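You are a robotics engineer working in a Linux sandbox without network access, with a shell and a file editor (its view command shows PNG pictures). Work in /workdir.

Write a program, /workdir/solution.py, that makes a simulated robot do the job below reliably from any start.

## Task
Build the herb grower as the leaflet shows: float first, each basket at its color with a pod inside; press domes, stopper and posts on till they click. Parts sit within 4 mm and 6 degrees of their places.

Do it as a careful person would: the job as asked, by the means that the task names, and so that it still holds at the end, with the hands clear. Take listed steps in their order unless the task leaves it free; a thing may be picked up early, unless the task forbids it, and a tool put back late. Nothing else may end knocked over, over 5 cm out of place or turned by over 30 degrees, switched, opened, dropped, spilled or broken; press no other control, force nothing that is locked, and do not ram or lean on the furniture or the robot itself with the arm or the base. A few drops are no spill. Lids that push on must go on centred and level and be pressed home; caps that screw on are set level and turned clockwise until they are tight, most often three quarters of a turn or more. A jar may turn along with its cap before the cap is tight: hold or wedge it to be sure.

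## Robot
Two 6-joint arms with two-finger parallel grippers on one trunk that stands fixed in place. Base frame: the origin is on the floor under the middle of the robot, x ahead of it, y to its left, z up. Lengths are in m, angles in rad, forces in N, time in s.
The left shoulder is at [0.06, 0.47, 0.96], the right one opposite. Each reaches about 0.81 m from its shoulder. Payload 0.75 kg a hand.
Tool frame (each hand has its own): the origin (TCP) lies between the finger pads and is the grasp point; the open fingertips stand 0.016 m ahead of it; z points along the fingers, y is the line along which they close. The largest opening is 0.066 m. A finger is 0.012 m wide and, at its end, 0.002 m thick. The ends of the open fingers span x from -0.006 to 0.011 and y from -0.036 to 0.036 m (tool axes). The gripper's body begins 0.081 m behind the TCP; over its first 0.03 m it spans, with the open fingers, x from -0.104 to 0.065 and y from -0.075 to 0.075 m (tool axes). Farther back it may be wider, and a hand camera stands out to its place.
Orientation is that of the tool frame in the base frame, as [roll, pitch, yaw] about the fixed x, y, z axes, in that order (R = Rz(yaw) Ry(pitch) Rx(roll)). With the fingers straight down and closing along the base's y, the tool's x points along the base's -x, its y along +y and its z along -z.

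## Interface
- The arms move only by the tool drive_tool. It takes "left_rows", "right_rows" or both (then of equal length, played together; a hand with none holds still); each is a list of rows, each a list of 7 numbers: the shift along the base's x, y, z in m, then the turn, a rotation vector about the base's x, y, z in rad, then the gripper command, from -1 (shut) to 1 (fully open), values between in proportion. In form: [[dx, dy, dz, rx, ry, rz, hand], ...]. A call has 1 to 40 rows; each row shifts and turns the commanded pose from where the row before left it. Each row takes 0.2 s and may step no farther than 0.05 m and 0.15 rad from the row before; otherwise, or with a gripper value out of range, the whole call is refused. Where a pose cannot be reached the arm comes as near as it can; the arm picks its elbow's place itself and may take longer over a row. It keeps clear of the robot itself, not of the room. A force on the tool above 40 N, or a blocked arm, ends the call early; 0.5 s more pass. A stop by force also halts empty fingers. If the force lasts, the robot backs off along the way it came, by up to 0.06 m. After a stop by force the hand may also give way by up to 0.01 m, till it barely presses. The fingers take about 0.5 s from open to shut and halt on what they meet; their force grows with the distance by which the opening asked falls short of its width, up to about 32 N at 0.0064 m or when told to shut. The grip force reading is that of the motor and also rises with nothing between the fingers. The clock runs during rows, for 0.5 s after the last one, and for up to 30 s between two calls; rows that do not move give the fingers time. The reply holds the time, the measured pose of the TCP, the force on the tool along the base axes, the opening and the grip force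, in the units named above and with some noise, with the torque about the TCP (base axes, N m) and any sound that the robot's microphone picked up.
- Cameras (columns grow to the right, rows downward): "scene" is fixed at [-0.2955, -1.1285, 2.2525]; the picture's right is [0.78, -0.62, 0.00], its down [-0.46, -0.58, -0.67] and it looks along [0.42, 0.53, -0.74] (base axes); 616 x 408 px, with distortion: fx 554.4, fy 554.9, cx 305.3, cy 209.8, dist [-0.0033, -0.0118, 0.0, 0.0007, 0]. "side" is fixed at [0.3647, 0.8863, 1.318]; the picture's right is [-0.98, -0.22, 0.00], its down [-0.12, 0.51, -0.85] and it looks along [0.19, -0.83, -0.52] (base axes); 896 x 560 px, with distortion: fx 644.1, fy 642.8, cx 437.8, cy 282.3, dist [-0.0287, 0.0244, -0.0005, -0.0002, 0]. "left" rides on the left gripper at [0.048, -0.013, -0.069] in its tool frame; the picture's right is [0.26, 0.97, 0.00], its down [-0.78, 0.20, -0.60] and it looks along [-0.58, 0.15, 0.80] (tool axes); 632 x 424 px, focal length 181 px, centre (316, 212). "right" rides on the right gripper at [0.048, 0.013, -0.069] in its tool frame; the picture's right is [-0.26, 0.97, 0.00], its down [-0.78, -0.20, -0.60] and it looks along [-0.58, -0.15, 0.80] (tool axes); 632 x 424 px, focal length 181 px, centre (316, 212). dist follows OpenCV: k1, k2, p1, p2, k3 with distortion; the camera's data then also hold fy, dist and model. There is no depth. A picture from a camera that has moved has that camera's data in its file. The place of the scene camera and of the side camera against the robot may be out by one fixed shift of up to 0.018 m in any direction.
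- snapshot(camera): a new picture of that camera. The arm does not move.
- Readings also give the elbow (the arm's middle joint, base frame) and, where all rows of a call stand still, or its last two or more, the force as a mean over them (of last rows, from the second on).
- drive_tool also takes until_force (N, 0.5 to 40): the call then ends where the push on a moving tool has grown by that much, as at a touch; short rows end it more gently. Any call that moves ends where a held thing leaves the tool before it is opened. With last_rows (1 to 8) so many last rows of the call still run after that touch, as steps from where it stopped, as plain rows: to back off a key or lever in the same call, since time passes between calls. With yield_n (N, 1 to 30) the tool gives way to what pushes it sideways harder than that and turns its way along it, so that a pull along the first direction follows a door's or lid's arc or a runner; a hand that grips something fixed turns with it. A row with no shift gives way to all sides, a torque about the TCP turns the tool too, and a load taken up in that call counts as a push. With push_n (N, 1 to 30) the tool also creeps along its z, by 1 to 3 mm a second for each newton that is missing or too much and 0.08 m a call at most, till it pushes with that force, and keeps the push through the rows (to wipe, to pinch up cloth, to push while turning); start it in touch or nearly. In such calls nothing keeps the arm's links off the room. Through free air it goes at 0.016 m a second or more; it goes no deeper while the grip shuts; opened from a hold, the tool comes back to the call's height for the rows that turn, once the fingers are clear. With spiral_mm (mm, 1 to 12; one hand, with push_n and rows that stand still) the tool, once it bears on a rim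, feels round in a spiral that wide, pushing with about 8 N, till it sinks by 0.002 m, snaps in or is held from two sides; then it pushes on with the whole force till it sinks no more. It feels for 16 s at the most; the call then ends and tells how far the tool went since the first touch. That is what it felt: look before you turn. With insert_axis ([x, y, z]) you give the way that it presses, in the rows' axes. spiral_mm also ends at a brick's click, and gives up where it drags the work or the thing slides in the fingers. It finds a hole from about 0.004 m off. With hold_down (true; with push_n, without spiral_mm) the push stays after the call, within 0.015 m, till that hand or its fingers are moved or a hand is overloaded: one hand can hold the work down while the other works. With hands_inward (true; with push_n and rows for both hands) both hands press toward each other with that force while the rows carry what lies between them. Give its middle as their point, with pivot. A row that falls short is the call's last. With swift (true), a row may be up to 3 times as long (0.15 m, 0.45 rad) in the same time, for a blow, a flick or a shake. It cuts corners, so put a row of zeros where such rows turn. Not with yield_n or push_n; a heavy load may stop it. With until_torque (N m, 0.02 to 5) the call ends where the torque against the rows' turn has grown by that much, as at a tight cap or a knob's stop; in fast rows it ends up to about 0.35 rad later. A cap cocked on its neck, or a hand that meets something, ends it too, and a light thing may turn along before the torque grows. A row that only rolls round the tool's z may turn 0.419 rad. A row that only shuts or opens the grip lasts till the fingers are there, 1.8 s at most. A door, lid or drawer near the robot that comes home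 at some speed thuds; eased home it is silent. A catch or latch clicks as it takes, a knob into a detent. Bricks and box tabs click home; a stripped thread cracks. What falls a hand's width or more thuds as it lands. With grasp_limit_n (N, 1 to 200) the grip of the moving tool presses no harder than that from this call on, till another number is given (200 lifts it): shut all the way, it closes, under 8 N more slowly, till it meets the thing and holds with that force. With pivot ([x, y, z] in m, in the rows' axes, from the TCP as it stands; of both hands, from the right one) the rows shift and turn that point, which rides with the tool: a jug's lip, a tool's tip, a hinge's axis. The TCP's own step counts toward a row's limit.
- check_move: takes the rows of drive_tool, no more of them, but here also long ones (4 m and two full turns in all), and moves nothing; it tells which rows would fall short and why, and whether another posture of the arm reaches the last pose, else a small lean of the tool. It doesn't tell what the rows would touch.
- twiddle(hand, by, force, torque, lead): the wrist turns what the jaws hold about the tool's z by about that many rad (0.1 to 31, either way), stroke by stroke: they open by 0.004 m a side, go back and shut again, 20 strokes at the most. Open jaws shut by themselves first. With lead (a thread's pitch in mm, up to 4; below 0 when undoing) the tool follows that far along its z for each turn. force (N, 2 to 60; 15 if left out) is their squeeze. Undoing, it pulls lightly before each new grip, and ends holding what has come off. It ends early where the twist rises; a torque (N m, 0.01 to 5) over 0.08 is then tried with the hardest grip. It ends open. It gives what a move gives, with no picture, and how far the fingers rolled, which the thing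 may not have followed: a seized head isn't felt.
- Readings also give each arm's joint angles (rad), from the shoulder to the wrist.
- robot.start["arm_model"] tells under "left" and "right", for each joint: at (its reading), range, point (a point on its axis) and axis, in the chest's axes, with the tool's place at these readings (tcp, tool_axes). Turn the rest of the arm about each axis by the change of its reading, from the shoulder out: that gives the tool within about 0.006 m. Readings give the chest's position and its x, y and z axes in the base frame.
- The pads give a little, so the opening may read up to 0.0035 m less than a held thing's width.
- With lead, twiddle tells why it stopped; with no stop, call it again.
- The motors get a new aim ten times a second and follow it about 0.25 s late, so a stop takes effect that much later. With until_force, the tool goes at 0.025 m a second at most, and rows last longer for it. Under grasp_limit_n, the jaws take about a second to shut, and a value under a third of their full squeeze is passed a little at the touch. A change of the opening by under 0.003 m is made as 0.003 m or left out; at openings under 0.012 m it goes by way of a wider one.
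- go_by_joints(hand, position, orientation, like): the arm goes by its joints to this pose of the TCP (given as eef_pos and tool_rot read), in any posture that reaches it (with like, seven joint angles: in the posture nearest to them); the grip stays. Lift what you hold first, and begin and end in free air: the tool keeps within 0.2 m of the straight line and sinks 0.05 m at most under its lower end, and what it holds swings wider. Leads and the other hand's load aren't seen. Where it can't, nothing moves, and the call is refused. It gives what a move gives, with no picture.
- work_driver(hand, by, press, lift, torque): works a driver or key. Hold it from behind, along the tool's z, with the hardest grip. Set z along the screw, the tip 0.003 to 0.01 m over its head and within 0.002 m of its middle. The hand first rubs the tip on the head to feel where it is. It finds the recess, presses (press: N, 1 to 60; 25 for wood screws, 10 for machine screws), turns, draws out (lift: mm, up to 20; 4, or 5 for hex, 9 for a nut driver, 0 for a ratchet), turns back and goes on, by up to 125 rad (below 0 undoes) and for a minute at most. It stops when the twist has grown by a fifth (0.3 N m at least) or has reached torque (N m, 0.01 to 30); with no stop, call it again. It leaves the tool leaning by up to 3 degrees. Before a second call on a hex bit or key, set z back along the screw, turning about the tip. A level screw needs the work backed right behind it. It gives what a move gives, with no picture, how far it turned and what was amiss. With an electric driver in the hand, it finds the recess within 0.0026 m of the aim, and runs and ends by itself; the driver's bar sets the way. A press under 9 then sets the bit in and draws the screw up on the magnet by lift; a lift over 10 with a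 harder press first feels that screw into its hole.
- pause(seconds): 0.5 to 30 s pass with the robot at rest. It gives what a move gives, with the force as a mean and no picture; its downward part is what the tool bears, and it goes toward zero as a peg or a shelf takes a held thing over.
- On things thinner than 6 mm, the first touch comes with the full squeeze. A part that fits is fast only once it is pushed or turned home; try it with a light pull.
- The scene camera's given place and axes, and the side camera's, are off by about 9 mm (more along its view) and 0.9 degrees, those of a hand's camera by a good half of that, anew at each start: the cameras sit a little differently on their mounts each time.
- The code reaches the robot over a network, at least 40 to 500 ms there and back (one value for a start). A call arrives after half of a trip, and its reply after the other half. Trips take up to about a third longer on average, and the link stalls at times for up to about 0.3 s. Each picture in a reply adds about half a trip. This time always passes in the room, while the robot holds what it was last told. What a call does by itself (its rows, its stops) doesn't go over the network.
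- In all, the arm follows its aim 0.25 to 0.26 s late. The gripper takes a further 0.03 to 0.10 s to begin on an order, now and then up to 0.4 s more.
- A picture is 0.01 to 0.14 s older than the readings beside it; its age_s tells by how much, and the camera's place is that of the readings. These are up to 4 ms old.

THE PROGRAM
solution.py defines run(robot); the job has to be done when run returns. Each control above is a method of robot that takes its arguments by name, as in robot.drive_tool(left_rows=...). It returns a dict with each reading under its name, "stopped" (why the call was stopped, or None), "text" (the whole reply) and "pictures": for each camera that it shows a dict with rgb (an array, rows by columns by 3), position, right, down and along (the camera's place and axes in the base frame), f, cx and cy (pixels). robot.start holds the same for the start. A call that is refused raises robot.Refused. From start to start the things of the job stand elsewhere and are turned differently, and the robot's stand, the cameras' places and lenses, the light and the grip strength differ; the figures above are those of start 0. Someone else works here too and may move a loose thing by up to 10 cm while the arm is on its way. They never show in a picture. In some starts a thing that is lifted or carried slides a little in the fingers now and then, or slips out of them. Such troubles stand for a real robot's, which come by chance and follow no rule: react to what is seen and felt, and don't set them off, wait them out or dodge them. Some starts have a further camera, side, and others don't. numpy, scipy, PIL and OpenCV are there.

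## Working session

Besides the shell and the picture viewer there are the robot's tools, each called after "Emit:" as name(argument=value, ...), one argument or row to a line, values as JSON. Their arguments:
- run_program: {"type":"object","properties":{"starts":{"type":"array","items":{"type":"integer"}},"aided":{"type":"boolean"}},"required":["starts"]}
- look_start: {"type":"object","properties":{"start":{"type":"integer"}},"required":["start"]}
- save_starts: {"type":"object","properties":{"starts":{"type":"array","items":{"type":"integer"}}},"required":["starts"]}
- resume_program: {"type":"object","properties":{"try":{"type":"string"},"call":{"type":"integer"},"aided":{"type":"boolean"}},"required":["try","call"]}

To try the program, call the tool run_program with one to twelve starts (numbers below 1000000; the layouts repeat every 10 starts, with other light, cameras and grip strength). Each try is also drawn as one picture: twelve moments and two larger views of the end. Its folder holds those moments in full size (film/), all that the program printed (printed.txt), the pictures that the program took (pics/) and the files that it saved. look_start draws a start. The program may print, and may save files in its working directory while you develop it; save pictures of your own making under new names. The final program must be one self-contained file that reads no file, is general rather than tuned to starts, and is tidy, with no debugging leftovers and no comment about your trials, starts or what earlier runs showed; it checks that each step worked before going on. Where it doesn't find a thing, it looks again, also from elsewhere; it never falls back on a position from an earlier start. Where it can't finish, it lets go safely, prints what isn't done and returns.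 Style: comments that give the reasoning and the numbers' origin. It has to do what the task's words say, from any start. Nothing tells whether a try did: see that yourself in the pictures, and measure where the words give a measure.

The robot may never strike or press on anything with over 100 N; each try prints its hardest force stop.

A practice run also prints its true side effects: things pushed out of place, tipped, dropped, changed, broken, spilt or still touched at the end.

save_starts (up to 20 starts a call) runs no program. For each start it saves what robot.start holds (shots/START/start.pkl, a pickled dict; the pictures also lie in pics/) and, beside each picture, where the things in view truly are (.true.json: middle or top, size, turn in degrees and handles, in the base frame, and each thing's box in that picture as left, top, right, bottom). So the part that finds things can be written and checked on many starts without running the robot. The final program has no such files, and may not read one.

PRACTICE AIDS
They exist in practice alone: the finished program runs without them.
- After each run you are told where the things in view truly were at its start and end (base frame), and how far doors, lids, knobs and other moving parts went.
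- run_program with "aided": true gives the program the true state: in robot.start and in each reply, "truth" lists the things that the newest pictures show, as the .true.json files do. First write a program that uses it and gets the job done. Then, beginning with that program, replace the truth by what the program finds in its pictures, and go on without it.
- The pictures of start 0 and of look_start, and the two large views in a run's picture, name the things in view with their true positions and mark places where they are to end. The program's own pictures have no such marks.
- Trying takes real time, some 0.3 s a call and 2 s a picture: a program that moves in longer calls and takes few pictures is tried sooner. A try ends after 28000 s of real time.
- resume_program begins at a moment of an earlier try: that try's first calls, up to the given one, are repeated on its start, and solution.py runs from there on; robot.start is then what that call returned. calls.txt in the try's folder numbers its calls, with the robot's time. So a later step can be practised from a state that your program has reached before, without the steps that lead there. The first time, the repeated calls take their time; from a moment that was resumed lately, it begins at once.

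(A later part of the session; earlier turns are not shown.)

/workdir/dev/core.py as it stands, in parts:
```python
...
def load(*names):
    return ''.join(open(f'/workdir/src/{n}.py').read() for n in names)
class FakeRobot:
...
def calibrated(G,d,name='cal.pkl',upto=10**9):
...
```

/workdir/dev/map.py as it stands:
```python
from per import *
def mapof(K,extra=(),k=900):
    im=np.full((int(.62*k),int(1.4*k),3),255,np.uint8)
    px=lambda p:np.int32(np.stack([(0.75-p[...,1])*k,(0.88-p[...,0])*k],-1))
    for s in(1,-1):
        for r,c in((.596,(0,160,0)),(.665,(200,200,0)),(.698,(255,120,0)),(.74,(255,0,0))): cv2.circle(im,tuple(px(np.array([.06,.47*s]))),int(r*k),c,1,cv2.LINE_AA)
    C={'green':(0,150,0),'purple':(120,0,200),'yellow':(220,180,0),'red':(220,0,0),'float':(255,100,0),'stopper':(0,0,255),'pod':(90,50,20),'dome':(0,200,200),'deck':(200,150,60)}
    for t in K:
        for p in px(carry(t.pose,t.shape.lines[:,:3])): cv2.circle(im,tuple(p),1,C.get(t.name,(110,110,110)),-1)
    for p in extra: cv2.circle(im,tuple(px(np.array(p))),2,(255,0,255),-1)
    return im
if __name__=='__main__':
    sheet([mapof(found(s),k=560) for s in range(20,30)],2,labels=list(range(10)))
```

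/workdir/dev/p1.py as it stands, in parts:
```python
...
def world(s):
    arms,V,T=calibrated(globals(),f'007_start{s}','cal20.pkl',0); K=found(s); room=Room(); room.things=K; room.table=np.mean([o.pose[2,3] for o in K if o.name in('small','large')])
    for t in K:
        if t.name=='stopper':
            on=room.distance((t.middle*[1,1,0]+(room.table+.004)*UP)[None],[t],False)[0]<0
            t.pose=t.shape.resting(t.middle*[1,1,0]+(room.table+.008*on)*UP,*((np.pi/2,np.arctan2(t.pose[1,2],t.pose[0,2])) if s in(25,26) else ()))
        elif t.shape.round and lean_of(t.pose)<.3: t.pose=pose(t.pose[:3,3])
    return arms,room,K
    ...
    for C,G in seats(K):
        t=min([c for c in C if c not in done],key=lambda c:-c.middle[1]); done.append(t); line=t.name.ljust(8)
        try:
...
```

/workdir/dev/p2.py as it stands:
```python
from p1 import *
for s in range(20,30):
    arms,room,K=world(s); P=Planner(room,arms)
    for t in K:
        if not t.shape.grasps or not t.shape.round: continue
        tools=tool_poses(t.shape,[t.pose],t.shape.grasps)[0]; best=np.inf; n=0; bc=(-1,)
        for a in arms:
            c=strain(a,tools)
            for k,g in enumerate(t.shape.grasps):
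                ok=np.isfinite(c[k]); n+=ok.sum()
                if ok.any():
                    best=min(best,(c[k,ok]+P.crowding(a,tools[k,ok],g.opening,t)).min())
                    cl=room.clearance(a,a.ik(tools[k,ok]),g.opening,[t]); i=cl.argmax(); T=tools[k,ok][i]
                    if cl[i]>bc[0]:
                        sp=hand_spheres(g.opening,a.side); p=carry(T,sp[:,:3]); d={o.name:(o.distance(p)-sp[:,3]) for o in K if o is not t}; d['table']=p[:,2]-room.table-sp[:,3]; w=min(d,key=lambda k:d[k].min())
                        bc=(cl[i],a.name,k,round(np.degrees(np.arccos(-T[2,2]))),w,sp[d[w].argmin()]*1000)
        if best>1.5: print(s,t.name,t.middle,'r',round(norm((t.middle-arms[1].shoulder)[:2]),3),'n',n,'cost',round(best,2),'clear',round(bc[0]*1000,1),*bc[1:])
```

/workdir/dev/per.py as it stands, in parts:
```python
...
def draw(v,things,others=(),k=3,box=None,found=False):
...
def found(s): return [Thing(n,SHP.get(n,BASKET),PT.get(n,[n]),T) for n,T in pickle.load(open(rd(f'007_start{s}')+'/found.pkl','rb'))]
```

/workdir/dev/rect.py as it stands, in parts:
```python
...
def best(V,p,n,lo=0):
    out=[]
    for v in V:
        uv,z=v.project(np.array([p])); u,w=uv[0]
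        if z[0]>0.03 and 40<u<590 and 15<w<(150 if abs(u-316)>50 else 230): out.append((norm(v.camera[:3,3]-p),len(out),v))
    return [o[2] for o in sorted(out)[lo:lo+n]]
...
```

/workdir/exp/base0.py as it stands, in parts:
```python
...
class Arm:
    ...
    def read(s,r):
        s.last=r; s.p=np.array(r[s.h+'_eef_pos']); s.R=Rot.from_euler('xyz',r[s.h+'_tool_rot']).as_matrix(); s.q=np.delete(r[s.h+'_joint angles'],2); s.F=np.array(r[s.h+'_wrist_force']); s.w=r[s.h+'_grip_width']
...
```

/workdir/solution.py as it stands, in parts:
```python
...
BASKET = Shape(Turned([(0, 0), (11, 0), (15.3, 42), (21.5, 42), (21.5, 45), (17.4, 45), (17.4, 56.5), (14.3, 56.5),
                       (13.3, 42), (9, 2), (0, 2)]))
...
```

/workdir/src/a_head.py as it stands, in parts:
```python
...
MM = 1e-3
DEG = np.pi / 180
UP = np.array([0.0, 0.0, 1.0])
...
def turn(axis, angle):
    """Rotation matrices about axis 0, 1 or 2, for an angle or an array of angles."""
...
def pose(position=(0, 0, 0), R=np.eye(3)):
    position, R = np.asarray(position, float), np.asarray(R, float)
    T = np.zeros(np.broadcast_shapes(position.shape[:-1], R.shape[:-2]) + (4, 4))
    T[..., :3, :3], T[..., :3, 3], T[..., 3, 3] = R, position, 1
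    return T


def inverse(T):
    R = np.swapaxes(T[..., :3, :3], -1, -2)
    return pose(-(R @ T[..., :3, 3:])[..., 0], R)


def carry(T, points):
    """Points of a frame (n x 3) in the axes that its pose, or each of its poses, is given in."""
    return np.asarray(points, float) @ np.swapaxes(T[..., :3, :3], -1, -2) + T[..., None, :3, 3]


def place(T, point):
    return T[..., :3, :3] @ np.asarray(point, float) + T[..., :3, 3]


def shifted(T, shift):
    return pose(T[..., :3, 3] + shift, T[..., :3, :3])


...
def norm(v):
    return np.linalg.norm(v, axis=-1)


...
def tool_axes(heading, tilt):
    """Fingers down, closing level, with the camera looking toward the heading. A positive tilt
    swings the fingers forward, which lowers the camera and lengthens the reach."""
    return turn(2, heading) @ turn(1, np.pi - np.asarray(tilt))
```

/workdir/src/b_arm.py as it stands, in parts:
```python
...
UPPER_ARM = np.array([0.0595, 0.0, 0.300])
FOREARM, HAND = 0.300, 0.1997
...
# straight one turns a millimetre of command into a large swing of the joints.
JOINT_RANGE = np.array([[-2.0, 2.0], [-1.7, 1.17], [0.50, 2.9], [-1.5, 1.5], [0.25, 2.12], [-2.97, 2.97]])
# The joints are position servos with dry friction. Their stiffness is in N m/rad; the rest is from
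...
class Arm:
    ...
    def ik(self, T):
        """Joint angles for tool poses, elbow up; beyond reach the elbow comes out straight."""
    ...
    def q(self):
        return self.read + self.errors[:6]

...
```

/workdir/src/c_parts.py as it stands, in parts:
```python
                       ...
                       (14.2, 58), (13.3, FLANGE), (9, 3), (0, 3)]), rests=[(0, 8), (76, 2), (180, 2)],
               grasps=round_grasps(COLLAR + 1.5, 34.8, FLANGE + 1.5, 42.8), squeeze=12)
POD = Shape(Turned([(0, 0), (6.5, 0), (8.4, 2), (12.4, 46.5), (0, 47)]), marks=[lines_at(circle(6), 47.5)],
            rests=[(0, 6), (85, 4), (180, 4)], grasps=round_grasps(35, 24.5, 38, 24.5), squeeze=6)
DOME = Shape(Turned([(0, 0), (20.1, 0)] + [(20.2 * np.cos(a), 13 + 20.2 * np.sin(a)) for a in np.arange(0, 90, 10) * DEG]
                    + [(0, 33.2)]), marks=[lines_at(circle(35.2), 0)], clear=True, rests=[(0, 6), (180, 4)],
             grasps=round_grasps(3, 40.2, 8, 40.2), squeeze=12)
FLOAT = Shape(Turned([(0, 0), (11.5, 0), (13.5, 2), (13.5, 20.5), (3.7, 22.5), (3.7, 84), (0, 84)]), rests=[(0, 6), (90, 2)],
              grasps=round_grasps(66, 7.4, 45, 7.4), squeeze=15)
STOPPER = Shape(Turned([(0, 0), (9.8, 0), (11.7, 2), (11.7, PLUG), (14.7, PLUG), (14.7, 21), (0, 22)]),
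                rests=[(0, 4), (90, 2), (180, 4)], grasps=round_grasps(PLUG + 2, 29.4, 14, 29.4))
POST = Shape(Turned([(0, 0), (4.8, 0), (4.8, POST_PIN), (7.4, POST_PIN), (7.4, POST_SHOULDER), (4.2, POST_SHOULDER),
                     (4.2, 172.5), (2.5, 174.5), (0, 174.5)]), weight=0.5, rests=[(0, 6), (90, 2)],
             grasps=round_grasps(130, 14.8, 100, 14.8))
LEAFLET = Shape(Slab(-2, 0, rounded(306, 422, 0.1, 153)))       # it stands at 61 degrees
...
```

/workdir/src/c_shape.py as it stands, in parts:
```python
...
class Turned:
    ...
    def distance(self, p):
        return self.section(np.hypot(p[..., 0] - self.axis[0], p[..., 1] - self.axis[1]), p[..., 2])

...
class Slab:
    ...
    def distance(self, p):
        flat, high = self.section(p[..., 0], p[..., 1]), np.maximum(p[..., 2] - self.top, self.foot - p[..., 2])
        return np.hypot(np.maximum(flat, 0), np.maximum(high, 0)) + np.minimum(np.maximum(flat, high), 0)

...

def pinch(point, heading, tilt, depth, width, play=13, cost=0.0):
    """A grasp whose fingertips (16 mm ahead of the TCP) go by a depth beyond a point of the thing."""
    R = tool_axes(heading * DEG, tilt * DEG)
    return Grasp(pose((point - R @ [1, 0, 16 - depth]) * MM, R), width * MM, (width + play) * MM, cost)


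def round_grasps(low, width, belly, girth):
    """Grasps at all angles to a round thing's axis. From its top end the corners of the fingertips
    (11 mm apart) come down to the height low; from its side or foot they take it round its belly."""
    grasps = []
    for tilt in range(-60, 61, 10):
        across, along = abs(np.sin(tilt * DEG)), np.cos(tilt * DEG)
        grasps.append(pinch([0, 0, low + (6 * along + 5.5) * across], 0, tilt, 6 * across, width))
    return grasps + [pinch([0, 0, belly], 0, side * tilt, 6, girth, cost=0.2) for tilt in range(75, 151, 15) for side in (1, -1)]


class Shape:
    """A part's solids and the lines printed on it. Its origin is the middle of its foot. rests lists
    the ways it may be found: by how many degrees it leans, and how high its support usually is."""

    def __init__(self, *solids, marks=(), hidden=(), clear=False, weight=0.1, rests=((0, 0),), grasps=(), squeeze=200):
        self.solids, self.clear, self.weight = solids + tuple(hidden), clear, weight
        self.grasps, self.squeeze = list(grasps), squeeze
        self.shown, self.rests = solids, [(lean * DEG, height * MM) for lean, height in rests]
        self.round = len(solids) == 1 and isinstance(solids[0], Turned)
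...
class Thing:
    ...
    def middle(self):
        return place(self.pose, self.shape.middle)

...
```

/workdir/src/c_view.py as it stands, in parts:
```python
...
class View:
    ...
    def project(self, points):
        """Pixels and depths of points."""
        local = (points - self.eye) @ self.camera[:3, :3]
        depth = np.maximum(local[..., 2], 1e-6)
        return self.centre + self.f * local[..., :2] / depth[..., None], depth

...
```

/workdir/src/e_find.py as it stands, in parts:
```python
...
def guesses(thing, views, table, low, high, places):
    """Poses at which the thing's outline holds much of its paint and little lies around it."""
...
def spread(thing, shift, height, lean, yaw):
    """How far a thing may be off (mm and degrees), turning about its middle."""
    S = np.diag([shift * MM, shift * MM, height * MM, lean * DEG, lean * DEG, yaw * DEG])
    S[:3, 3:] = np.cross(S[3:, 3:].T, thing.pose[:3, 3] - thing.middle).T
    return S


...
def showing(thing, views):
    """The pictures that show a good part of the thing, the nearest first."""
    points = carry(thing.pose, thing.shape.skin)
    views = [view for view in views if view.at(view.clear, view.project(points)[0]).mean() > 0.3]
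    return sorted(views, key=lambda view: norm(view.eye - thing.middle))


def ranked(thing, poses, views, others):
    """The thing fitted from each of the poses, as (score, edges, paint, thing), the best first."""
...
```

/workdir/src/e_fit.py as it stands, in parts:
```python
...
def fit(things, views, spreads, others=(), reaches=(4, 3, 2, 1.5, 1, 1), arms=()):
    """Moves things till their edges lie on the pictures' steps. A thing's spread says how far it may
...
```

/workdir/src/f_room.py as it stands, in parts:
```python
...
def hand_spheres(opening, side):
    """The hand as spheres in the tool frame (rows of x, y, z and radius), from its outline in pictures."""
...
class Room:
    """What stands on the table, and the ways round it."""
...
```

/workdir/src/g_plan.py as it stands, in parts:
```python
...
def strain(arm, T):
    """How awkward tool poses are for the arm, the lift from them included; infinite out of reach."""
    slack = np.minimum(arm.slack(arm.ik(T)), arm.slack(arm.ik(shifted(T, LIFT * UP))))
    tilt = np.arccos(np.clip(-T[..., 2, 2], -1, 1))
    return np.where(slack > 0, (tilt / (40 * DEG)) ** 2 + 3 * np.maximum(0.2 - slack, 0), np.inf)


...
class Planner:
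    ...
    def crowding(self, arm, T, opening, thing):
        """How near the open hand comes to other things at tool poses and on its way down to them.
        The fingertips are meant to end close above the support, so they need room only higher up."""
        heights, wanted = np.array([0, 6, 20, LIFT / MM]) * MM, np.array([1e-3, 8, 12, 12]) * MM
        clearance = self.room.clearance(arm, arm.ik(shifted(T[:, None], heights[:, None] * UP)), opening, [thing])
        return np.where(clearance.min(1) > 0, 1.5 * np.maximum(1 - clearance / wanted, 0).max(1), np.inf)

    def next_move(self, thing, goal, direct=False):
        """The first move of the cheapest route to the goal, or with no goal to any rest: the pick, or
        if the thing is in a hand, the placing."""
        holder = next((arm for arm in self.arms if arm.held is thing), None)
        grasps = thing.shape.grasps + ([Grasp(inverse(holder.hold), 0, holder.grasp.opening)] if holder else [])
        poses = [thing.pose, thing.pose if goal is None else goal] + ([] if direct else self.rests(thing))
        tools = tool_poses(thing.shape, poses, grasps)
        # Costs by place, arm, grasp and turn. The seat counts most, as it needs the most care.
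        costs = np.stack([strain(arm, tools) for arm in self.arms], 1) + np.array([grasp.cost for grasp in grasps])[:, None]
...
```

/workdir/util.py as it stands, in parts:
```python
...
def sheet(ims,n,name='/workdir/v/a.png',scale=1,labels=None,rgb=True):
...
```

```bash
cd /workdir && cat > dev/ed.py <<'E'
def sub(f,a,b,n=1):
    f='/workdir/src/'+f+'.py'; s=open(f).read(); assert a in s,(f,a); open(f,'w').write(s.replace(a,b,n))
def between(f,a,b,new):
    f='/workdir/src/'+f+'.py'; s=open(f).read(); i=s.index(a); j=s.index(b,i+1) if b else len(s); open(f,'w').write(s[:i]+new+s[j:])
E
cd dev && python - <<'E'
from ed import *
sub('b_arm','[-1.7, 1.17], [0.50, 2.9], [-1.5, 1.5], [0.25, 2.12]','[-1.7, 1.222], [0.50, 2.9], [-1.5, 1.5], [0.22, 2.12]')
sub('c_shape','play=13, cost','play=11, cost')
between('c_shape','def round_grasps','class Shape:','''def round_grasps(low, width, *girths):
    """Grasps at all angles to a round thing's axis. From its top end the corners of the fingertips
    (11 mm apart) come down to the height low; at the edge of the reach they may also stop short.
    From its side or foot they take it at one of the girths, each a height and a diameter."""
    grasps = []
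    for tilt, short in [(tilt, 0) for tilt in range(-60, 61, 10)] + [(35, 0), (45, 0), (45, 6), (50, 6), (55, 6)]:
        across, along = abs(np.sin(tilt * DEG)), np.cos(tilt * DEG)
        height = low + (6 * along + 5.5) * across
        grasps.append(pinch([0, 0, height], 0, tilt, 6 * across - short, width, cost=short / 8))
    return grasps + [pinch([0, 0, height], 0, side * tilt, 5, diameter, cost=0.2)
                     for height, diameter in girths for tilt in range(75, 151, 15) for side in (1, -1)]


''')
sub('c_parts','34.8, FLANGE + 1.5, 42.8)','34.8, (FLANGE + 1.5, 42.8), (12, 26))')
sub('c_parts','24.5, 38, 24.5)','24.5, (38, 24.5), (14, 20))')
sub('c_parts','40.2, 8, 40.2)','40.2)')
sub('c_parts','7.4, 45, 7.4)','7.4, (45, 7.4), (11, 27))')
sub('c_parts','29.4, 14, 29.4)','29.4, (14, 29.4))')
sub('c_parts','14.8, 100, 14.8)','14.8, (100, 14.8))')
between('g_plan','        heights, wanted','    def next_move','''        heights, wanted = np.array([2, 6, 20, LIFT / MM]) * MM, np.array([1, 8, 12, 12]) * MM
        clearance = self.room.clearance(arm, arm.ik(shifted(T[:, None], heights[:, None] * UP)), opening, [thing])
        return np.where(clearance.min(1) > -2.5 * MM, 1.5 * np.maximum(1 - clearance / wanted, 0).max(1), np.inf)

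''')
sub('g_plan','''    slack = np.minimum(arm.slack(arm.ik(T)), arm.slack(arm.ik(shifted(T, LIFT * UP))))
''','''    near = norm(T[..., :3, 3] - HAND * T[..., :3, 2] - arm.shoulder) < norm(UPPER_ARM) + FOREARM
    slack = np.zeros(near.shape)
    slack[near] = np.minimum(arm.slack(arm.ik(T[near])), arm.slack(arm.ik(shifted(T[near], LIFT * UP))))
''')
sub('g_plan','3 * np.maximum(0.2 - slack, 0)','4 * np.maximum(0.15 - slack, 0)')
s=open('p1.py').read()
s=s.replace("t=min([c for c in C if c not in done],key=lambda c:-c.middle[1])","t=min([c for c in C if c not in done],key=lambda c:norm(c.middle-arms[1].shoulder))")
s=s.replace("t.pose=pose(t.pose[:3,3])","t.pose=pose(t.pose[:3,3])")
open('p1.py','w').write(s)
E
python p2.py;  (python p1.py 20 21 22 23 24 > /tmp/a.txt 2>&1 &  python p1.py 25 26 27 28 29 > /tmp/b.txt 2>&1; wait); cat /tmp/a.txt /tmp/b.txt | tr -s ' ' | tr '|' '\n' | grep -E '==|FAIL|\[([4-9]|1[0-9])\.|s$' | tr '\n' '|'
```

```text
20 yellow [ 0.77 -0.34  0.76] r 0.727 n 7 cost inf clear -7.4 right 34 37 green [ 13. -63. -85.  14.]
20 dome [ 0.72 -0.17  0.76] r 0.727 n 21 cost 3.12 clear -0.2 right 15 45 small [  35.   13. -100.   20.]
22 dome [ 0.74 -0.28  0.77] r 0.705 n 39 cost 2.23 clear 1.6 right 15 45 small [ -3.75 -26.75  15.     1.15]
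24 yellow [ 0.78 -0.29  0.76] r 0.744 n 4 cost inf clear -8.1 right 36 54 small [ 16.18  26.48 -30.     7.98]
24 dome [ 0.69 -0.11  0.77] r 0.725 n 16 cost 1.64 clear 5.7 right 15 45 small [  35.   13. -100.   20.]
25 dome [ 0.69 -0.12  0.76] r 0.719 n 22 cost 1.56 clear 4.1 right 10 40 small [  5.73 -26.75  15.     1.15]
26 dome [ 0.64 -0.03  0.77] r 0.731 n 16 cost 2.18 clear 3.7 right 15 45 small [  35.   13. -100.   20.]
27 dome [ 0.66 -0.04  0.77] r 0.743 n 3 cost 2.08 clear 6.1 right 16 50 small [  5.73 -26.75  15.     1.15]
28 pod [ 0.63 -0.15  0.77] r 0.651 n 98 cost 2.38 clear 0.5 right 16 50 small [ -3.75 -18.9   15.     1.15]
28 dome [ 0.64 -0.08  0.76] r 0.696 n 46 cost 2.54 clear -0.1 right 13 35 small [ 52.  13. -80.  18.]
29 yellow [ 0.76 -0.33  0.76] r 0.714 n 13 cost inf clear -8.9 right 37 46 small [  0.5  -29.64 -61.    11.14]
== 20| yellow FAIL | pod [4.1] r30>30@0.43,-0.07 l30>30 | dome [6.5] r45>45@0.43,-0.06 l30>30 | stopper [4.0] l35>35 | 11s|== 21| post [4.9] l50>50 | 11s|== 22| deck [4.3] l40>40 | green [5.4] r20>20@0.47,0.04 l40>40 | purple [5.3] r26>16@0.62,-0.12L r26>50 | pod [5.3] r20>20@0.47,0.02 l40>40 | pod [4.8] r20>20@0.47,0.02 l35>35 | dome [5.7] r30>30@0.47,0.04 l40>40 | dome [5.3] r50>50 | dome [6.5] r45>45 | post [4.0] l45>45 | lamp FAIL | 9s|== 23| 15s|== 24| yellow FAIL | dome [5.2] r40>40@0.51,0.02 l10>10 | 13s|== 25| dome [4.0] r40>40@0.43,0.02 l0>0 | stopper [6.0] l33>60 | 13s|== 26| dome [4.7] r45>45@0.36,0.06 l0>1 | stopper [5.2] l15>0@0.47,0.55L l50>40 | 17s|== 27|float [5.5] l21>15@0.39,0.12L l50>40 | yellow [6.3] r31>14@0.38,0.07L l26>50 | dome [6.7] r50>50@0.38,0.06 l0>0 | 18s|== 28| yellow [4.1] r36>50@0.38,0.06 l0>1 | pod [5.9] r40>40@0.38,-0.01 l0>1 | 14s|== 29| yellow FAIL | pod [4.7] r30>30@0.43,-0.07 l20>20 | dome [4.4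] r30>30@0.41,-0.10 l30>30 | lamp [16.8] l20>20@0.43,-0.07 r40>40 | 12s|
```

```bash
cd /workdir/dev && cat > o3.py <<'E'
from p1 import *
ims=[]
for s in (20,24,29):
    arms,V,T=calibrated(globals(),f'007_start{s}','cal.pkl',50); K=found(s); t=[t for t in K if t.name=='yellow'][0]; tr=[t for t in K if t.name=='small'][0]
    print(s,T['yellow seed basket'], t.pose[:3,3]*1000,t.pose[:3,2], place(inverse(tr.pose),t.pose[:3,3])*1000)
    for v in showing(t,V)[:3]:
        im=draw(v,[t,tr],K,k=3); c=np.int32(v.project(t.middle)[0]*3); im=np.pad(im,((300,300),(300,300),(0,0))); ims.append(im[c[1]+60:c[1]+460,c[0]+50:c[0]+550])
sheet(ims,3)
E
python o3.py
```

```text
20 [{'name': 'yellow seed basket', 'centre': [0.769, -0.345, 0.758], 'size': [0.043, 0.043, 0.058], 'yaw': -129.0, 'tilt': 77, 'foot_top_z': [0.722, 0.794]}] [ 749.98 -325.58  752.88] [ 0.86 -0.46  0.23] [173.28 -93.98  14.2 ]
24 [{'name': 'yellow seed basket', 'centre': [0.78, -0.281, 0.757], 'size': [0.043, 0.043, 0.058], 'yaw': -113.0, 'tilt': 77, 'foot_top_z': [0.721, 0.793]}] [ 754.95 -287.55  753.37] [ 0.96 -0.05  0.29] [ 179.89 -127.51    9.21]
29 [{'name': 'yellow seed basket', 'centre': [0.756, -0.324, 0.758], 'size': [0.043, 0.043, 0.058], 'yaw': 139.0, 'tilt': 77, 'foot_top_z': [0.723, 0.793]}] [ 739.06 -344.91  749.22] [0.72 0.66 0.22] [171.74 -79.15  12.26]
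```

View /workdir/v/a.png

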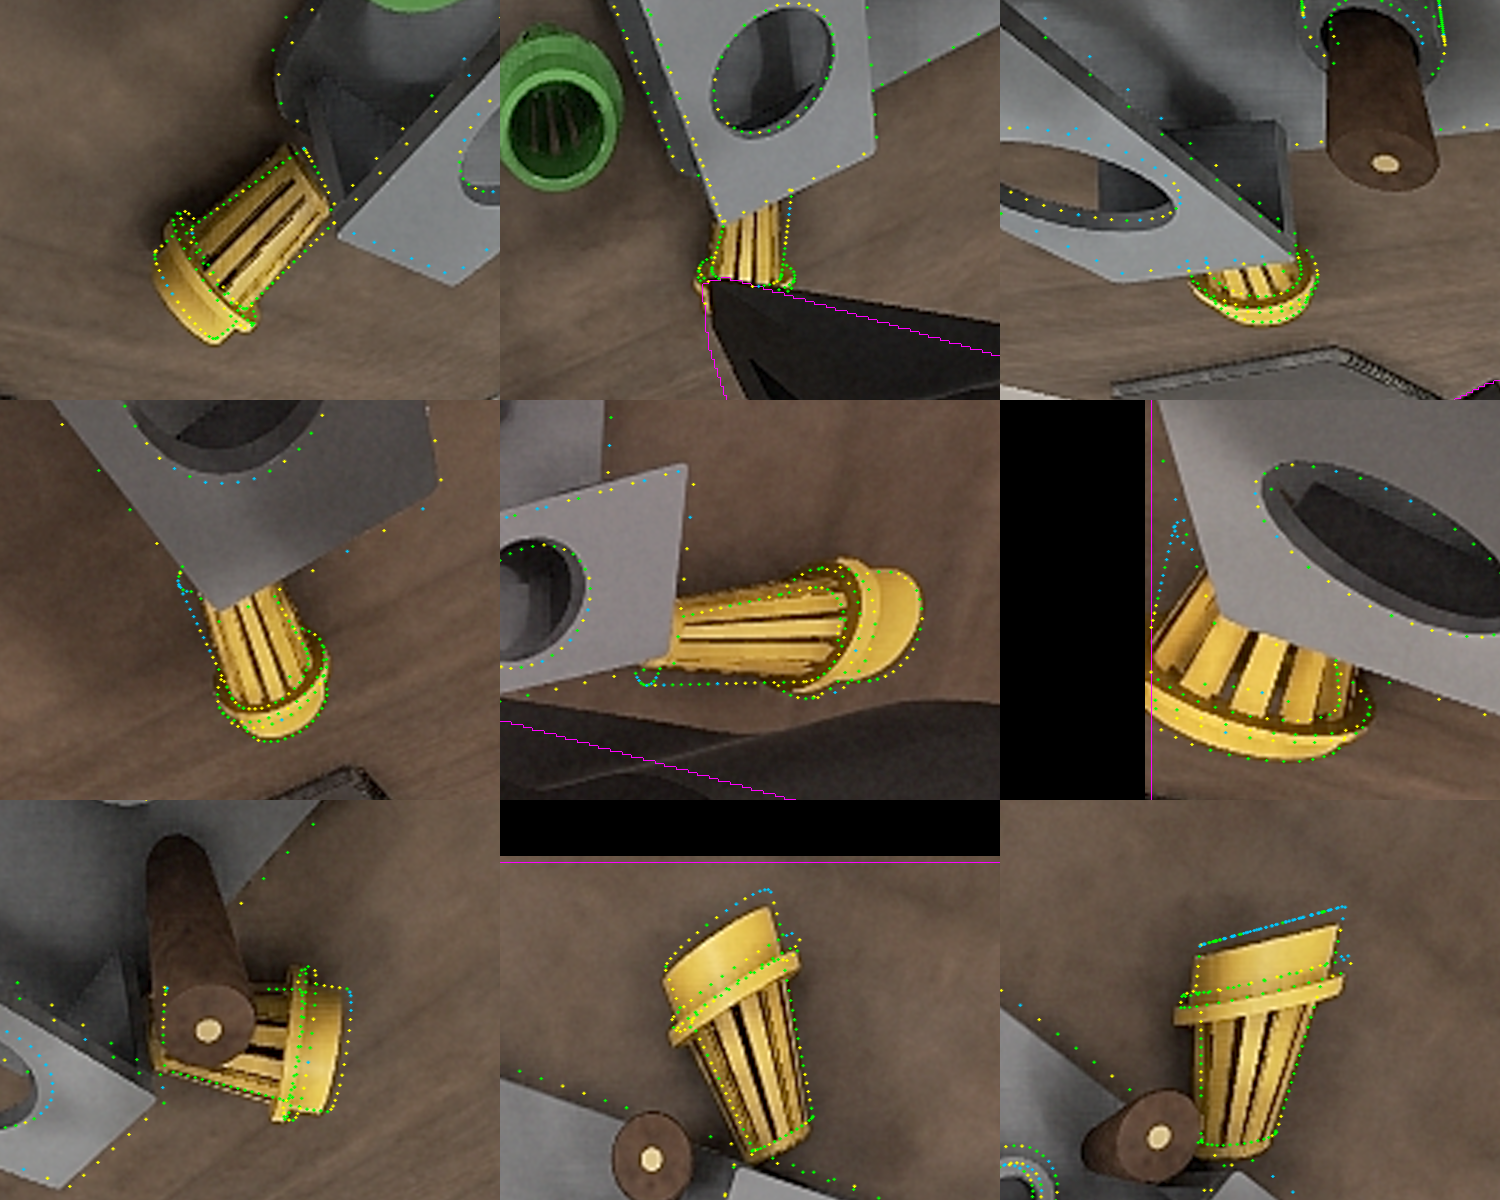

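```bash
cd /workdir/dev && cat > p3.py <<'E'
from p1 import *
for s in (20,24,29,27):
    arms,V,T=calibrated(globals(),f'007_start{s}','cal.pkl',44); K=found(s); a=arms[1]
    t=[t for t in K if t.name=='yellow'][0]; tr=[t for t in K if t.name=='small'][0]
    W=[v for v in V if v.arm is a]
    for o in K:
        if o.middle[1]<0 and o is not t: fit([o],showing(o,W)[:10],[spread(o,3,3,.5,1)],K)
    t.pose=ranked(t,[t.pose,*guesses(t,showing(t,W)[:5],tr.pose[2,3],t.middle[:2]-.08,t.middle[:2]+.08,1)],showing(t,W)[:5],[o for o in K if o is not t])[0][3].pose
    room=Room(); room.table=t.middle[2]-.0175; room.things=[o for o in K if o.name not in('green','red','purple')]
    print(s,t.middle,t.pose[:3,2],'table',room.table,tr.pose[2,3],'true',T['yellow seed basket'][0]['centre'],'shoulder',a.shoulder)
    rad=lambda h:np.interp(h,[0,42.9,43,46,46.1,58],[11.1,15.6,21.4,21.4,17.4,17.4])
    for h in (8,20,32,44.5):
      for depth in(5,0,-5):
        hd,tl,ro=(x.ravel()*DEG for x in np.meshgrid(np.arange(-50,75,4.),np.arange(24,66,2.),np.arange(-24,25,6.)))
        R=tool_axes(hd,tl)@turn(2,ro); X=pose(place(t.pose,[0,0,h*MM])-R@np.array([1,0,16-depth])*MM,R)
        skew=np.degrees(np.arcsin(np.abs(R[:,:,1]@t.pose[:3,2]))); ok=(a.slack(a.ik(X))>0)&(skew<40); X,skew,hd,tl,ro=X[ok],skew[ok],hd[ok],tl[ok],ro[ok]
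        if not len(X): continue
        cl=room.clearance(a,a.ik(X),(2*rad(h)+10)*MM,[t])*1000; out=''
        for lim in(3,15,30,40):
            m=np.where(skew<lim,cl,-99); i=m.argmax(); out+=f' |{lim}: '+(f'{m[i]:5.1f} h{hd[i]/DEG:3.0f} t{tl[i]/DEG:.0f} r{ro[i]/DEG:3.0f}' if m[i]>-99 else '-'*19)
        print(f'  h{h:4} d{depth:2}',out)
E
python p3.py
```

```text
20 [ 0.77 -0.34  0.76] [ 0.9  -0.36  0.26] table 0.7422388846804161 0.740583632800891 true [0.769, -0.345, 0.758] shoulder [ 0.06 -0.47  0.96]
  h   8 d 5  |3:  -7.5 h-18 t48 r  6 |15:  -6.3 h-14 t42 r 24 |30:  -6.3 h-14 t42 r 24 |40:  -6.3 h-14 t42 r 24
  h   8 d 0  |3:  -7.5 h -2 t36 r 18 |15:  -6.4 h  6 t36 r 24 |30:  -6.1 h 26 t36 r 24 |40:  -6.1 h 26 t36 r 24
  h   8 d-5  |3:  -7.1 h-22 t46 r  0 |15:  -6.3 h-18 t42 r 12 |30:  -5.9 h  2 t34 r  6 |40:  -5.9 h  2 t34 r  6
  h  20 d 5  |3:  -8.4 h -6 t50 r 18 |15:  -8.4 h -6 t50 r 18 |30:  -7.1 h 30 t52 r 24 |40:  -6.6 h 30 t48 r 18
  h  20 d 0  |3:  -5.8 h  2 t38 r 24 |15:  -5.8 h  2 t38 r 24 |30:  -5.8 h  2 t38 r 24 |40:  -5.8 h  2 t38 r 24
  h  20 d-5  |3:  -5.6 h  2 t36 r 24 |15:  -5.6 h  2 t36 r 24 |30:  -5.6 h  2 t36 r 24 |40:  -5.6 h  2 t36 r 24
  h  32 d 5  |3:  -8.9 h -6 t52 r 18 |15:  -8.5 h-10 t52 r 24 |30:  -7.5 h 26 t52 r 18 |40:  -7.5 h 22 t50 r 12
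  h  32 d 0  |3:  -9.1 h  2 t42 r 24 |15:  -7.7 h-10 t54 r 24 |30:  -7.7 h-10 t54 r 24 |40:  -7.7 h-10 t54 r 24
  h  32 d-5  |3:  -2.1 h  2 t40 r 24 |15:  -1.6 h  6 t40 r 24 |30:  -1.6 h  6 t40 r 24 |40:  -1.6 h  6 t40 r 24
  h44.5 d 5  |3:  -8.7 h  2 t50 r 24 |15:  -2.0 h  6 t50 r 24 |30:  -2.0 h  6 t50 r 24 |40:  -2.0 h  6 t50 r 24
  h44.5 d 0  |3:  -7.0 h  2 t46 r 24 |15:  -2.4 h  6 t46 r 24 |30:  -2.4 h  6 t46 r 24 |40:  -2.4 h  6 t46 r 24
  h44.5 d-5  |3:  -2.8 h  2 t44 r 24 |15:  -0.3 h  6 t44 r 24 |30:  -0.3 h  6 t44 r 24 |40:  -0.3 h  6 t44 r 24
24 [ 0.79 -0.29  0.76] [ 0.95 -0.11  0.3 ] table 0.7396995744187418 0.740761526476298 true [0.78, -0.281, 0.757] shoulder [ 0.06 -0.47  0.96]
  h   8 d 5  |3:  -9.6 h 18 t46 r 24 |15:  -5.4 h 30 t58 r 24 |30:  -5.4 h 30 t58 r 24 |40:  -5.4 h 30 t58 r 24
  h   8 d 0  |3:  -8.1 h 18 t48 r 24 |15:  -5.4 h 30 t48 r 24 |30:  -1.2 h 34 t56 r 12 |40:  -1.2 h 34 t56 r 12
  h   8 d-5  |3:  -7.7 h 18 t50 r 24 |15:  -3.8 h 30 t58 r 24 |30:   1.5 h 38 t60 r 18 |40:   2.6 h 38 t60 r 12
  h  20 d 0  |3:  -7.6 h 18 t52 r 24 |15:  -4.2 h 30 t60 r 24 |30:  -1.7 h 30 t58 r 12 |40:  -1.7 h 30 t58 r 12
  h  20 d-5  |3:  -7.7 h 10 t52 r 18 |15:  -2.0 h 30 t60 r 24 |30:   2.6 h 34 t58 r 12 |40:   2.6 h 34 t58 r 12
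  h  32 d-5  |3:  -9.5 h  6 t54 r 18 |15:  -4.0 h 26 t60 r 24 |30:  -1.7 h 26 t58 r 12 |40:  -1.7 h 26 t58 r 12
29 [ 0.76 -0.33  0.76] [0.73 0.64 0.24] table 0.7394125894688155 0.7387316570658524 true [0.756, -0.324, 0.758] shoulder [ 0.06 -0.47  0.96]
  h   8 d 5  |3:  -6.1 h 46 t40 r  6 |15:  -6.1 h 50 t46 r 18 |30:  -6.1 h 50 t46 r 18 |40:  -6.1 h 50 t46 r 18
  h   8 d 0  |3:  -5.9 h 42 t42 r  0 |15:  -5.3 h 30 t32 r-24 |30:  -5.3 h 38 t32 r-24 |40:  -5.3 h 38 t32 r-24
  h   8 d-5  |3:  -5.5 h 46 t36 r  6 |15:  -5.5 h 42 t36 r  6 |30:  -5.5 h 42 t36 r  6 |40:  -5.5 h 42 t36 r  6
  h  20 d 5  |3:  -8.1 h 46 t48 r  6 |15:  -7.3 h 46 t50 r 12 |30:  -7.3 h 46 t50 r 12 |40:  -7.3 h 46 t50 r 12
  h  20 d 0  |3:  -6.4 h 46 t50 r  6 |15:  -6.0 h 42 t44 r -6 |30:  -6.0 h 42 t44 r -6 |40:  -6.0 h 42 t44 r -6
  h  20 d-5  |3:  -6.6 h 46 t40 r  6 |15:  -4.8 h 30 t32 r  0 |30:  -4.8 h 30 t32 r  0 |40:  -4.8 h 30 t32 r  0
  h  32 d 5  |3:  -9.8 h 42 t48 r  0 |15:  -9.1 h 42 t50 r 12 |30:  -7.7 h-10 t42 r-24 |40:  -7.2 h-10 t40 r-18
  h  32 d 0  |3:  -6.3 h 46 t52 r  6 |15:  -6.3 h 46 t52 r  6 |30:  -6.3 h 46 t52 r  6 |40:  -6.3 h 46 t52 r  6
  h  32 d-5  |3:  -6.2 h 38 t38 r -6 |15:  -5.1 h 38 t38 r  0 |30:  -4.8 h-14 t38 r-24 |40:  -4.8 h-14 t38 r-24
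  h44.5 d 5  |3: -13.6 h 34 t48 r -6 |15:  -8.7 h  6 t50 r-24 |30:  -1.7 h -6 t44 r-24 |40:  -1.7 h -6 t44 r-24
  h44.5 d 0  |3: -12.2 h 34 t44 r -6 |15:  -7.5 h  6 t38 r-24 |30:   0.9 h-10 t44 r-24 |40:   0.9 h-10 t44 r-24
  h44.5 d-5  |3: -10.4 h 42 t54 r  0 |15:  -7.2 h  6 t40 r-24 |30:   3.3 h -6 t40 r-24 |40:   3.3 h -6 t40 r-24
27 [ 0.73 -0.26  0.76] [ 0.74 -0.61  0.3 ] table 0.7419142985066258 0.740196328819873 true [0.727, -0.263, 0.757] shoulder [ 0.06 -0.47  0.96]
  h   8 d 5  |3:  -6.4 h-14 t38 r 24 |15:  -3.2 h-10 t34 r 24 |30:  -3.2 h-10 t34 r 24 |40:   0.4 h 30 t32 r 24
  h   8 d 0  |3:  -3.7 h-14 t36 r 24 |15:  -1.8 h -2 t30 r 24 |30:  -1.0 h  6 t28 r 24 |40:   3.6 h 30 t38 r 24
  h   8 d-5  |3:   0.2 h-14 t34 r 24 |15:   1.8 h -6 t30 r 24 |30:   1.8 h -6 t30 r 24 |40:   6.2 h 30 t44 r 24
  h  20 d 5  |3:  -2.8 h-14 t46 r 24 |15:  -2.8 h-14 t46 r 24 |30:   1.2 h 18 t30 r 24 |40:   3.9 h 22 t38 r 18
  h  20 d 0  |3:  -0.5 h-14 t38 r 24 |15:   3.5 h -2 t32 r 24 |30:   4.5 h 18 t30 r 24 |40:   8.4 h 30 t30 r 24
  h  20 d-5  |3:   5.7 h-14 t36 r 24 |15:   8.4 h -2 t30 r 24 |30:   8.4 h -2 t30 r 24 |40:  11.0 h 30 t36 r 24
  h  32 d 5  |3:  -5.9 h-18 t54 r 24 |15:  -3.1 h -2 t36 r 24 |30:   7.1 h 14 t32 r 24 |40:   8.1 h 18 t32 r 18
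  h  32 d 0  |3:  -4.8 h-18 t56 r 24 |15:   4.1 h -2 t34 r 24 |30:  11.4 h 14 t32 r 24 |40:  12.3 h 22 t32 r 18
  h  32 d-5  |3:   2.2 h-14 t38 r 24 |15:  11.4 h -2 t32 r 24 |30:  15.7 h 18 t30 r 24 |40:  16.1 h 22 t30 r 24
  h44.5 d 5  |3:  -9.9 h-18 t56 r 24 |15:  -0.6 h -2 t38 r 24 |30:  10.1 h 10 t36 r 18 |40:  11.9 h 14 t34 r 12
  h44.5 d 0  |3:  -8.4 h-14 t44 r 24 |15:   6.0 h -2 t36 r 24 |30:  14.6 h  6 t34 r 18 |40:  14.6 h 22 t34 r 18
  h44.5 d-5  |3:  -1.3 h-14 t42 r 24 |15:  12.9 h -2 t34 r 24 |30:  19.2 h 10 t32 r 18 |40:  19.2 h 10 t32 r 18
```

```bash
cd /workdir/dev && cat > p4.py <<'E'
from p1 import *
W_={}
for s in (20,24,29,27,28):
    arms,V,T=calibrated(globals(),f'007_start{s}','cal.pkl',44); K=found(s); a=arms[1]
    t=[t for t in K if t.name=='yellow'][0]; tr=[t for t in K if t.name=='small'][0]
    W=[v for v in V if v.arm is a]
    for o in K:
        if o.middle[1]<0 and o is not t: fit([o],showing(o,W)[:10],[spread(o,3,3,.5,1)],K)
    t.pose=ranked(t,[t.pose,*guesses(t,showing(t,W)[:5],tr.pose[2,3],t.middle[:2]-.08,t.middle[:2]+.08,1)],showing(t,W)[:5],[o for o in K if o is not t])[0][3].pose
    W_[s]=([(o.name,o.pose) for o in K],[x.errors for x in arms])
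pickle.dump(W_,open('yellow.pkl','wb'))
E
python p4.py; cat > p5.py <<'E'
from p1 import *
def yw(s):
    P,E=pickle.load(open('yellow.pkl','rb'))[s]; arms=calibrated(globals(),f'007_start{s}','cal.pkl',0)[0]
    K=[Thing(n,SHP.get(n,BASKET),PT.get(n,[n]),T) for n,T in P]; t=[t for t in K if t.name=='yellow'][0]; tr=[t for t in K if t.name=='small'][0]
    room=Room(); room.table=tr.pose[2,3]; room.things=[o for o in K if o.name not in('green','red','purple','float')]
    return arms,room,t,tr
if __name__=='__main__':
  for s in (20,24,29):
    arms,room,t,tr=yw(s); a=arms[1]; F=place(t.pose,[0,0,.0445]); print(s,'flange',place(inverse(tr.pose),F)*1000)
    hd,tl,ro=(x.ravel()*DEG for x in np.meshgrid(np.arange(-40,65,10.),np.arange(20,66,3.),np.arange(-45,46,15.))); R=tool_axes(hd,tl)@turn(2,ro)
    print('      y:',np.arange(-170,-10,15))
    for x in (185,200,215,230):
        row=[]
        for y in range(-170,-10,15):
            for z in range(4,50,3):
                X=pose(place(tr.pose,np.array([x,y,z])*MM)-R@np.array([6.5,0,16])*MM,R); X=X[a.slack(a.ik(X))>0]
                if len(X) and room.clearance(a,a.ik(X),0,[t]).max()>.003: break
            row.append(z)
        print('  x',x,' '.join(f'{z:4}' for z in row))
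E
python p5.py
```

```text
20 flange [ 212.37 -114.04   21.28]
      y: [-170 -155 -140 -125 -110  -95  -80  -65  -50  -35  -20]
  x 185    4    4    4    4   34   40   40   40   28   25   25
  x 200    4    4    4    4   28   34   37   37   37   34   37
  x 215    4    4    4   10   28   37   37   40   40   49   49
  x 230   22   22   25   31   37   40   46   49   49   49   49
24 flange [ 227.64 -128.78   19.41]
      y: [-170 -155 -140 -125 -110  -95  -80  -65  -50  -35  -20]
  x 185    4    4    4    4   34   43   43   46   43   40   40
  x 200    4    4    4    4   28   43   46   49   49   49   49
  x 215    4   10   19   22   40   46   49   49   49   49   49
  x 230   31   37   43   49   49   49   49   49   49   49   49
29 flange [201.23 -47.66  22.62]
      y: [-170 -155 -140 -125 -110  -95  -80  -65  -50  -35  -20]
  x 185    4    4    4    4   22   34   34   37   37   40   28
  x 200    4    4    4    4    7   25   28   31   31   34   31
  x 215    4    4    4    4   13   25   28   31   31   34   34
  x 230    4    4    4   10   22   28   28   34   40   40   37
```

```bash
cd /workdir/dev && cat > p6.py <<'E'
from p5 import *
rng=np.random.default_rng(0)
def build(t,x):
    h,px,off,pz,hd,tl,ro,op=x.T
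    R=tool_axes(hd*DEG,tl*DEG)@turn(2,ro*DEG)
    return pose(carry(t.pose,np.c_[0*h,0*h,h*MM])-(R@np.c_[px,off,pz][...,None])[...,0]*MM,R)
def score(room,a,t,x,skewmax):
    X=build(t,x); q=a.ik(X); sl=a.slack(q); skew=np.degrees(np.arcsin(np.abs(X[:,:3,1]@t.pose[:3,2]))); out=np.full(len(x),-99.)
    for op in np.unique(x[:,7]):
        m=(sl>0)&(skew<skewmax)&(x[:,7]==op)
        if m.any():
            sp=hand_spheres(op*MM,a.side); own=(t.distance(carry(X[m],sp[:,:3]))-sp[:,3]).min(1)
            out[m]=np.minimum(room.clearance(a,q[m],op*MM,[t],table=False),np.minimum(own,room.clearance(a,q[m],op*MM,room.things)+.0015))*1000
    return out,skew
lo=np.array([3,-4,-8,12,-40,20,-100,30]); hi=np.array([56,6,8,16,70,70,100,66])
for s in (20,24,29):
  arms,room,t,tr=yw(s); a=arms[1]; room.things=[o for o in room.things if norm(o.middle-t.middle)<.3]
  for skewmax in (10,25,40):
    x=rng.uniform(lo,hi,(20000,8))
    for it in range(14):
        x[:,7]=np.round(x[:,7]/4)*4; sc,sk=score(room,a,t,x,skewmax); o=np.argsort(-sc)[:60]; best=x[o]; b=sc[o[0]],sk[o[0]]
        x=np.clip(np.vstack([best,np.repeat(best,25,0)+rng.normal(size=(1500,8))*(hi-lo)*.08*.85**it]),lo,hi)
    X=build(t,best[:1])[0]
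    print(s,skewmax,'clear %.1f skew %.0f'%b,'h,px,off,pz,hd,tl,ro,op',best[0].round(0),'incl',round(np.degrees(np.arcsin(X[2,1]))),a.ik(X))
E
time python p6.py
```

```text
20 10 clear 8.5 skew 7 h,px,off,pz,hd,tl,ro,op [28.  6. -8. 16. 18. 42. 48. 60.] incl 29 [0.15 1.22 0.63 0.18 0.58 0.56]
20 25 clear 8.3 skew 7 h,px,off,pz,hd,tl,ro,op [28.  6. -7. 16. 17. 42. 48. 60.] incl 30 [0.15 1.21 0.63 0.19 0.58 0.56]
20 40 clear 8.5 skew 7 h,px,off,pz,hd,tl,ro,op [28.  6. -8. 16. 18. 42. 48. 60.] incl 30 [0.15 1.21 0.64 0.19 0.58 0.56]
24 10 clear 1.3 skew 10 h,px,off,pz,hd,tl,ro,op [10.  5.  2. 16. 34. 59. 33. 32.] incl 28 [ 0.14  1.21  0.85  1.33  0.39 -0.98]
24 25 clear 1.9 skew 24 h,px,off,pz,hd,tl,ro,op [ 3.  4.  3. 15. 37. 55. 19. 32.] incl 15 [ 0.14  1.21  0.82  1.14  0.45 -1.08]
24 40 clear 2.5 skew 28 h,px,off,pz,hd,tl,ro,op [ 4.  6.  5. 16. 37. 58. 15. 36.] incl 13 [ 0.13  1.22  0.84  1.26  0.45 -1.26]
29 10 clear 2.2 skew 10 h,px,off,pz,hd,tl,ro,op [ 56.   4.  -5.  14.  -9.  52. -42.  64.] incl -32 [ 0.34  1.22  0.74 -0.89  0.5   0.4 ]
29 25 clear 6.9 skew 22 h,px,off,pz,hd,tl,ro,op [ 55.   6.   1.  14.  -9.  51. -29.  60.] incl -22 [ 0.32  1.22  0.7  -0.79  0.53  0.53]
29 40 clear 7.6 skew 23 h,px,off,pz,hd,tl,ro,op [ 52.   6.   3.  16. -12.  51. -31.  64.] incl -23 [ 0.34  1.23  0.7  -0.83  0.58  0.58]
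real	0m6.036s
user	0m6.007s
sys	0m0.228s
```

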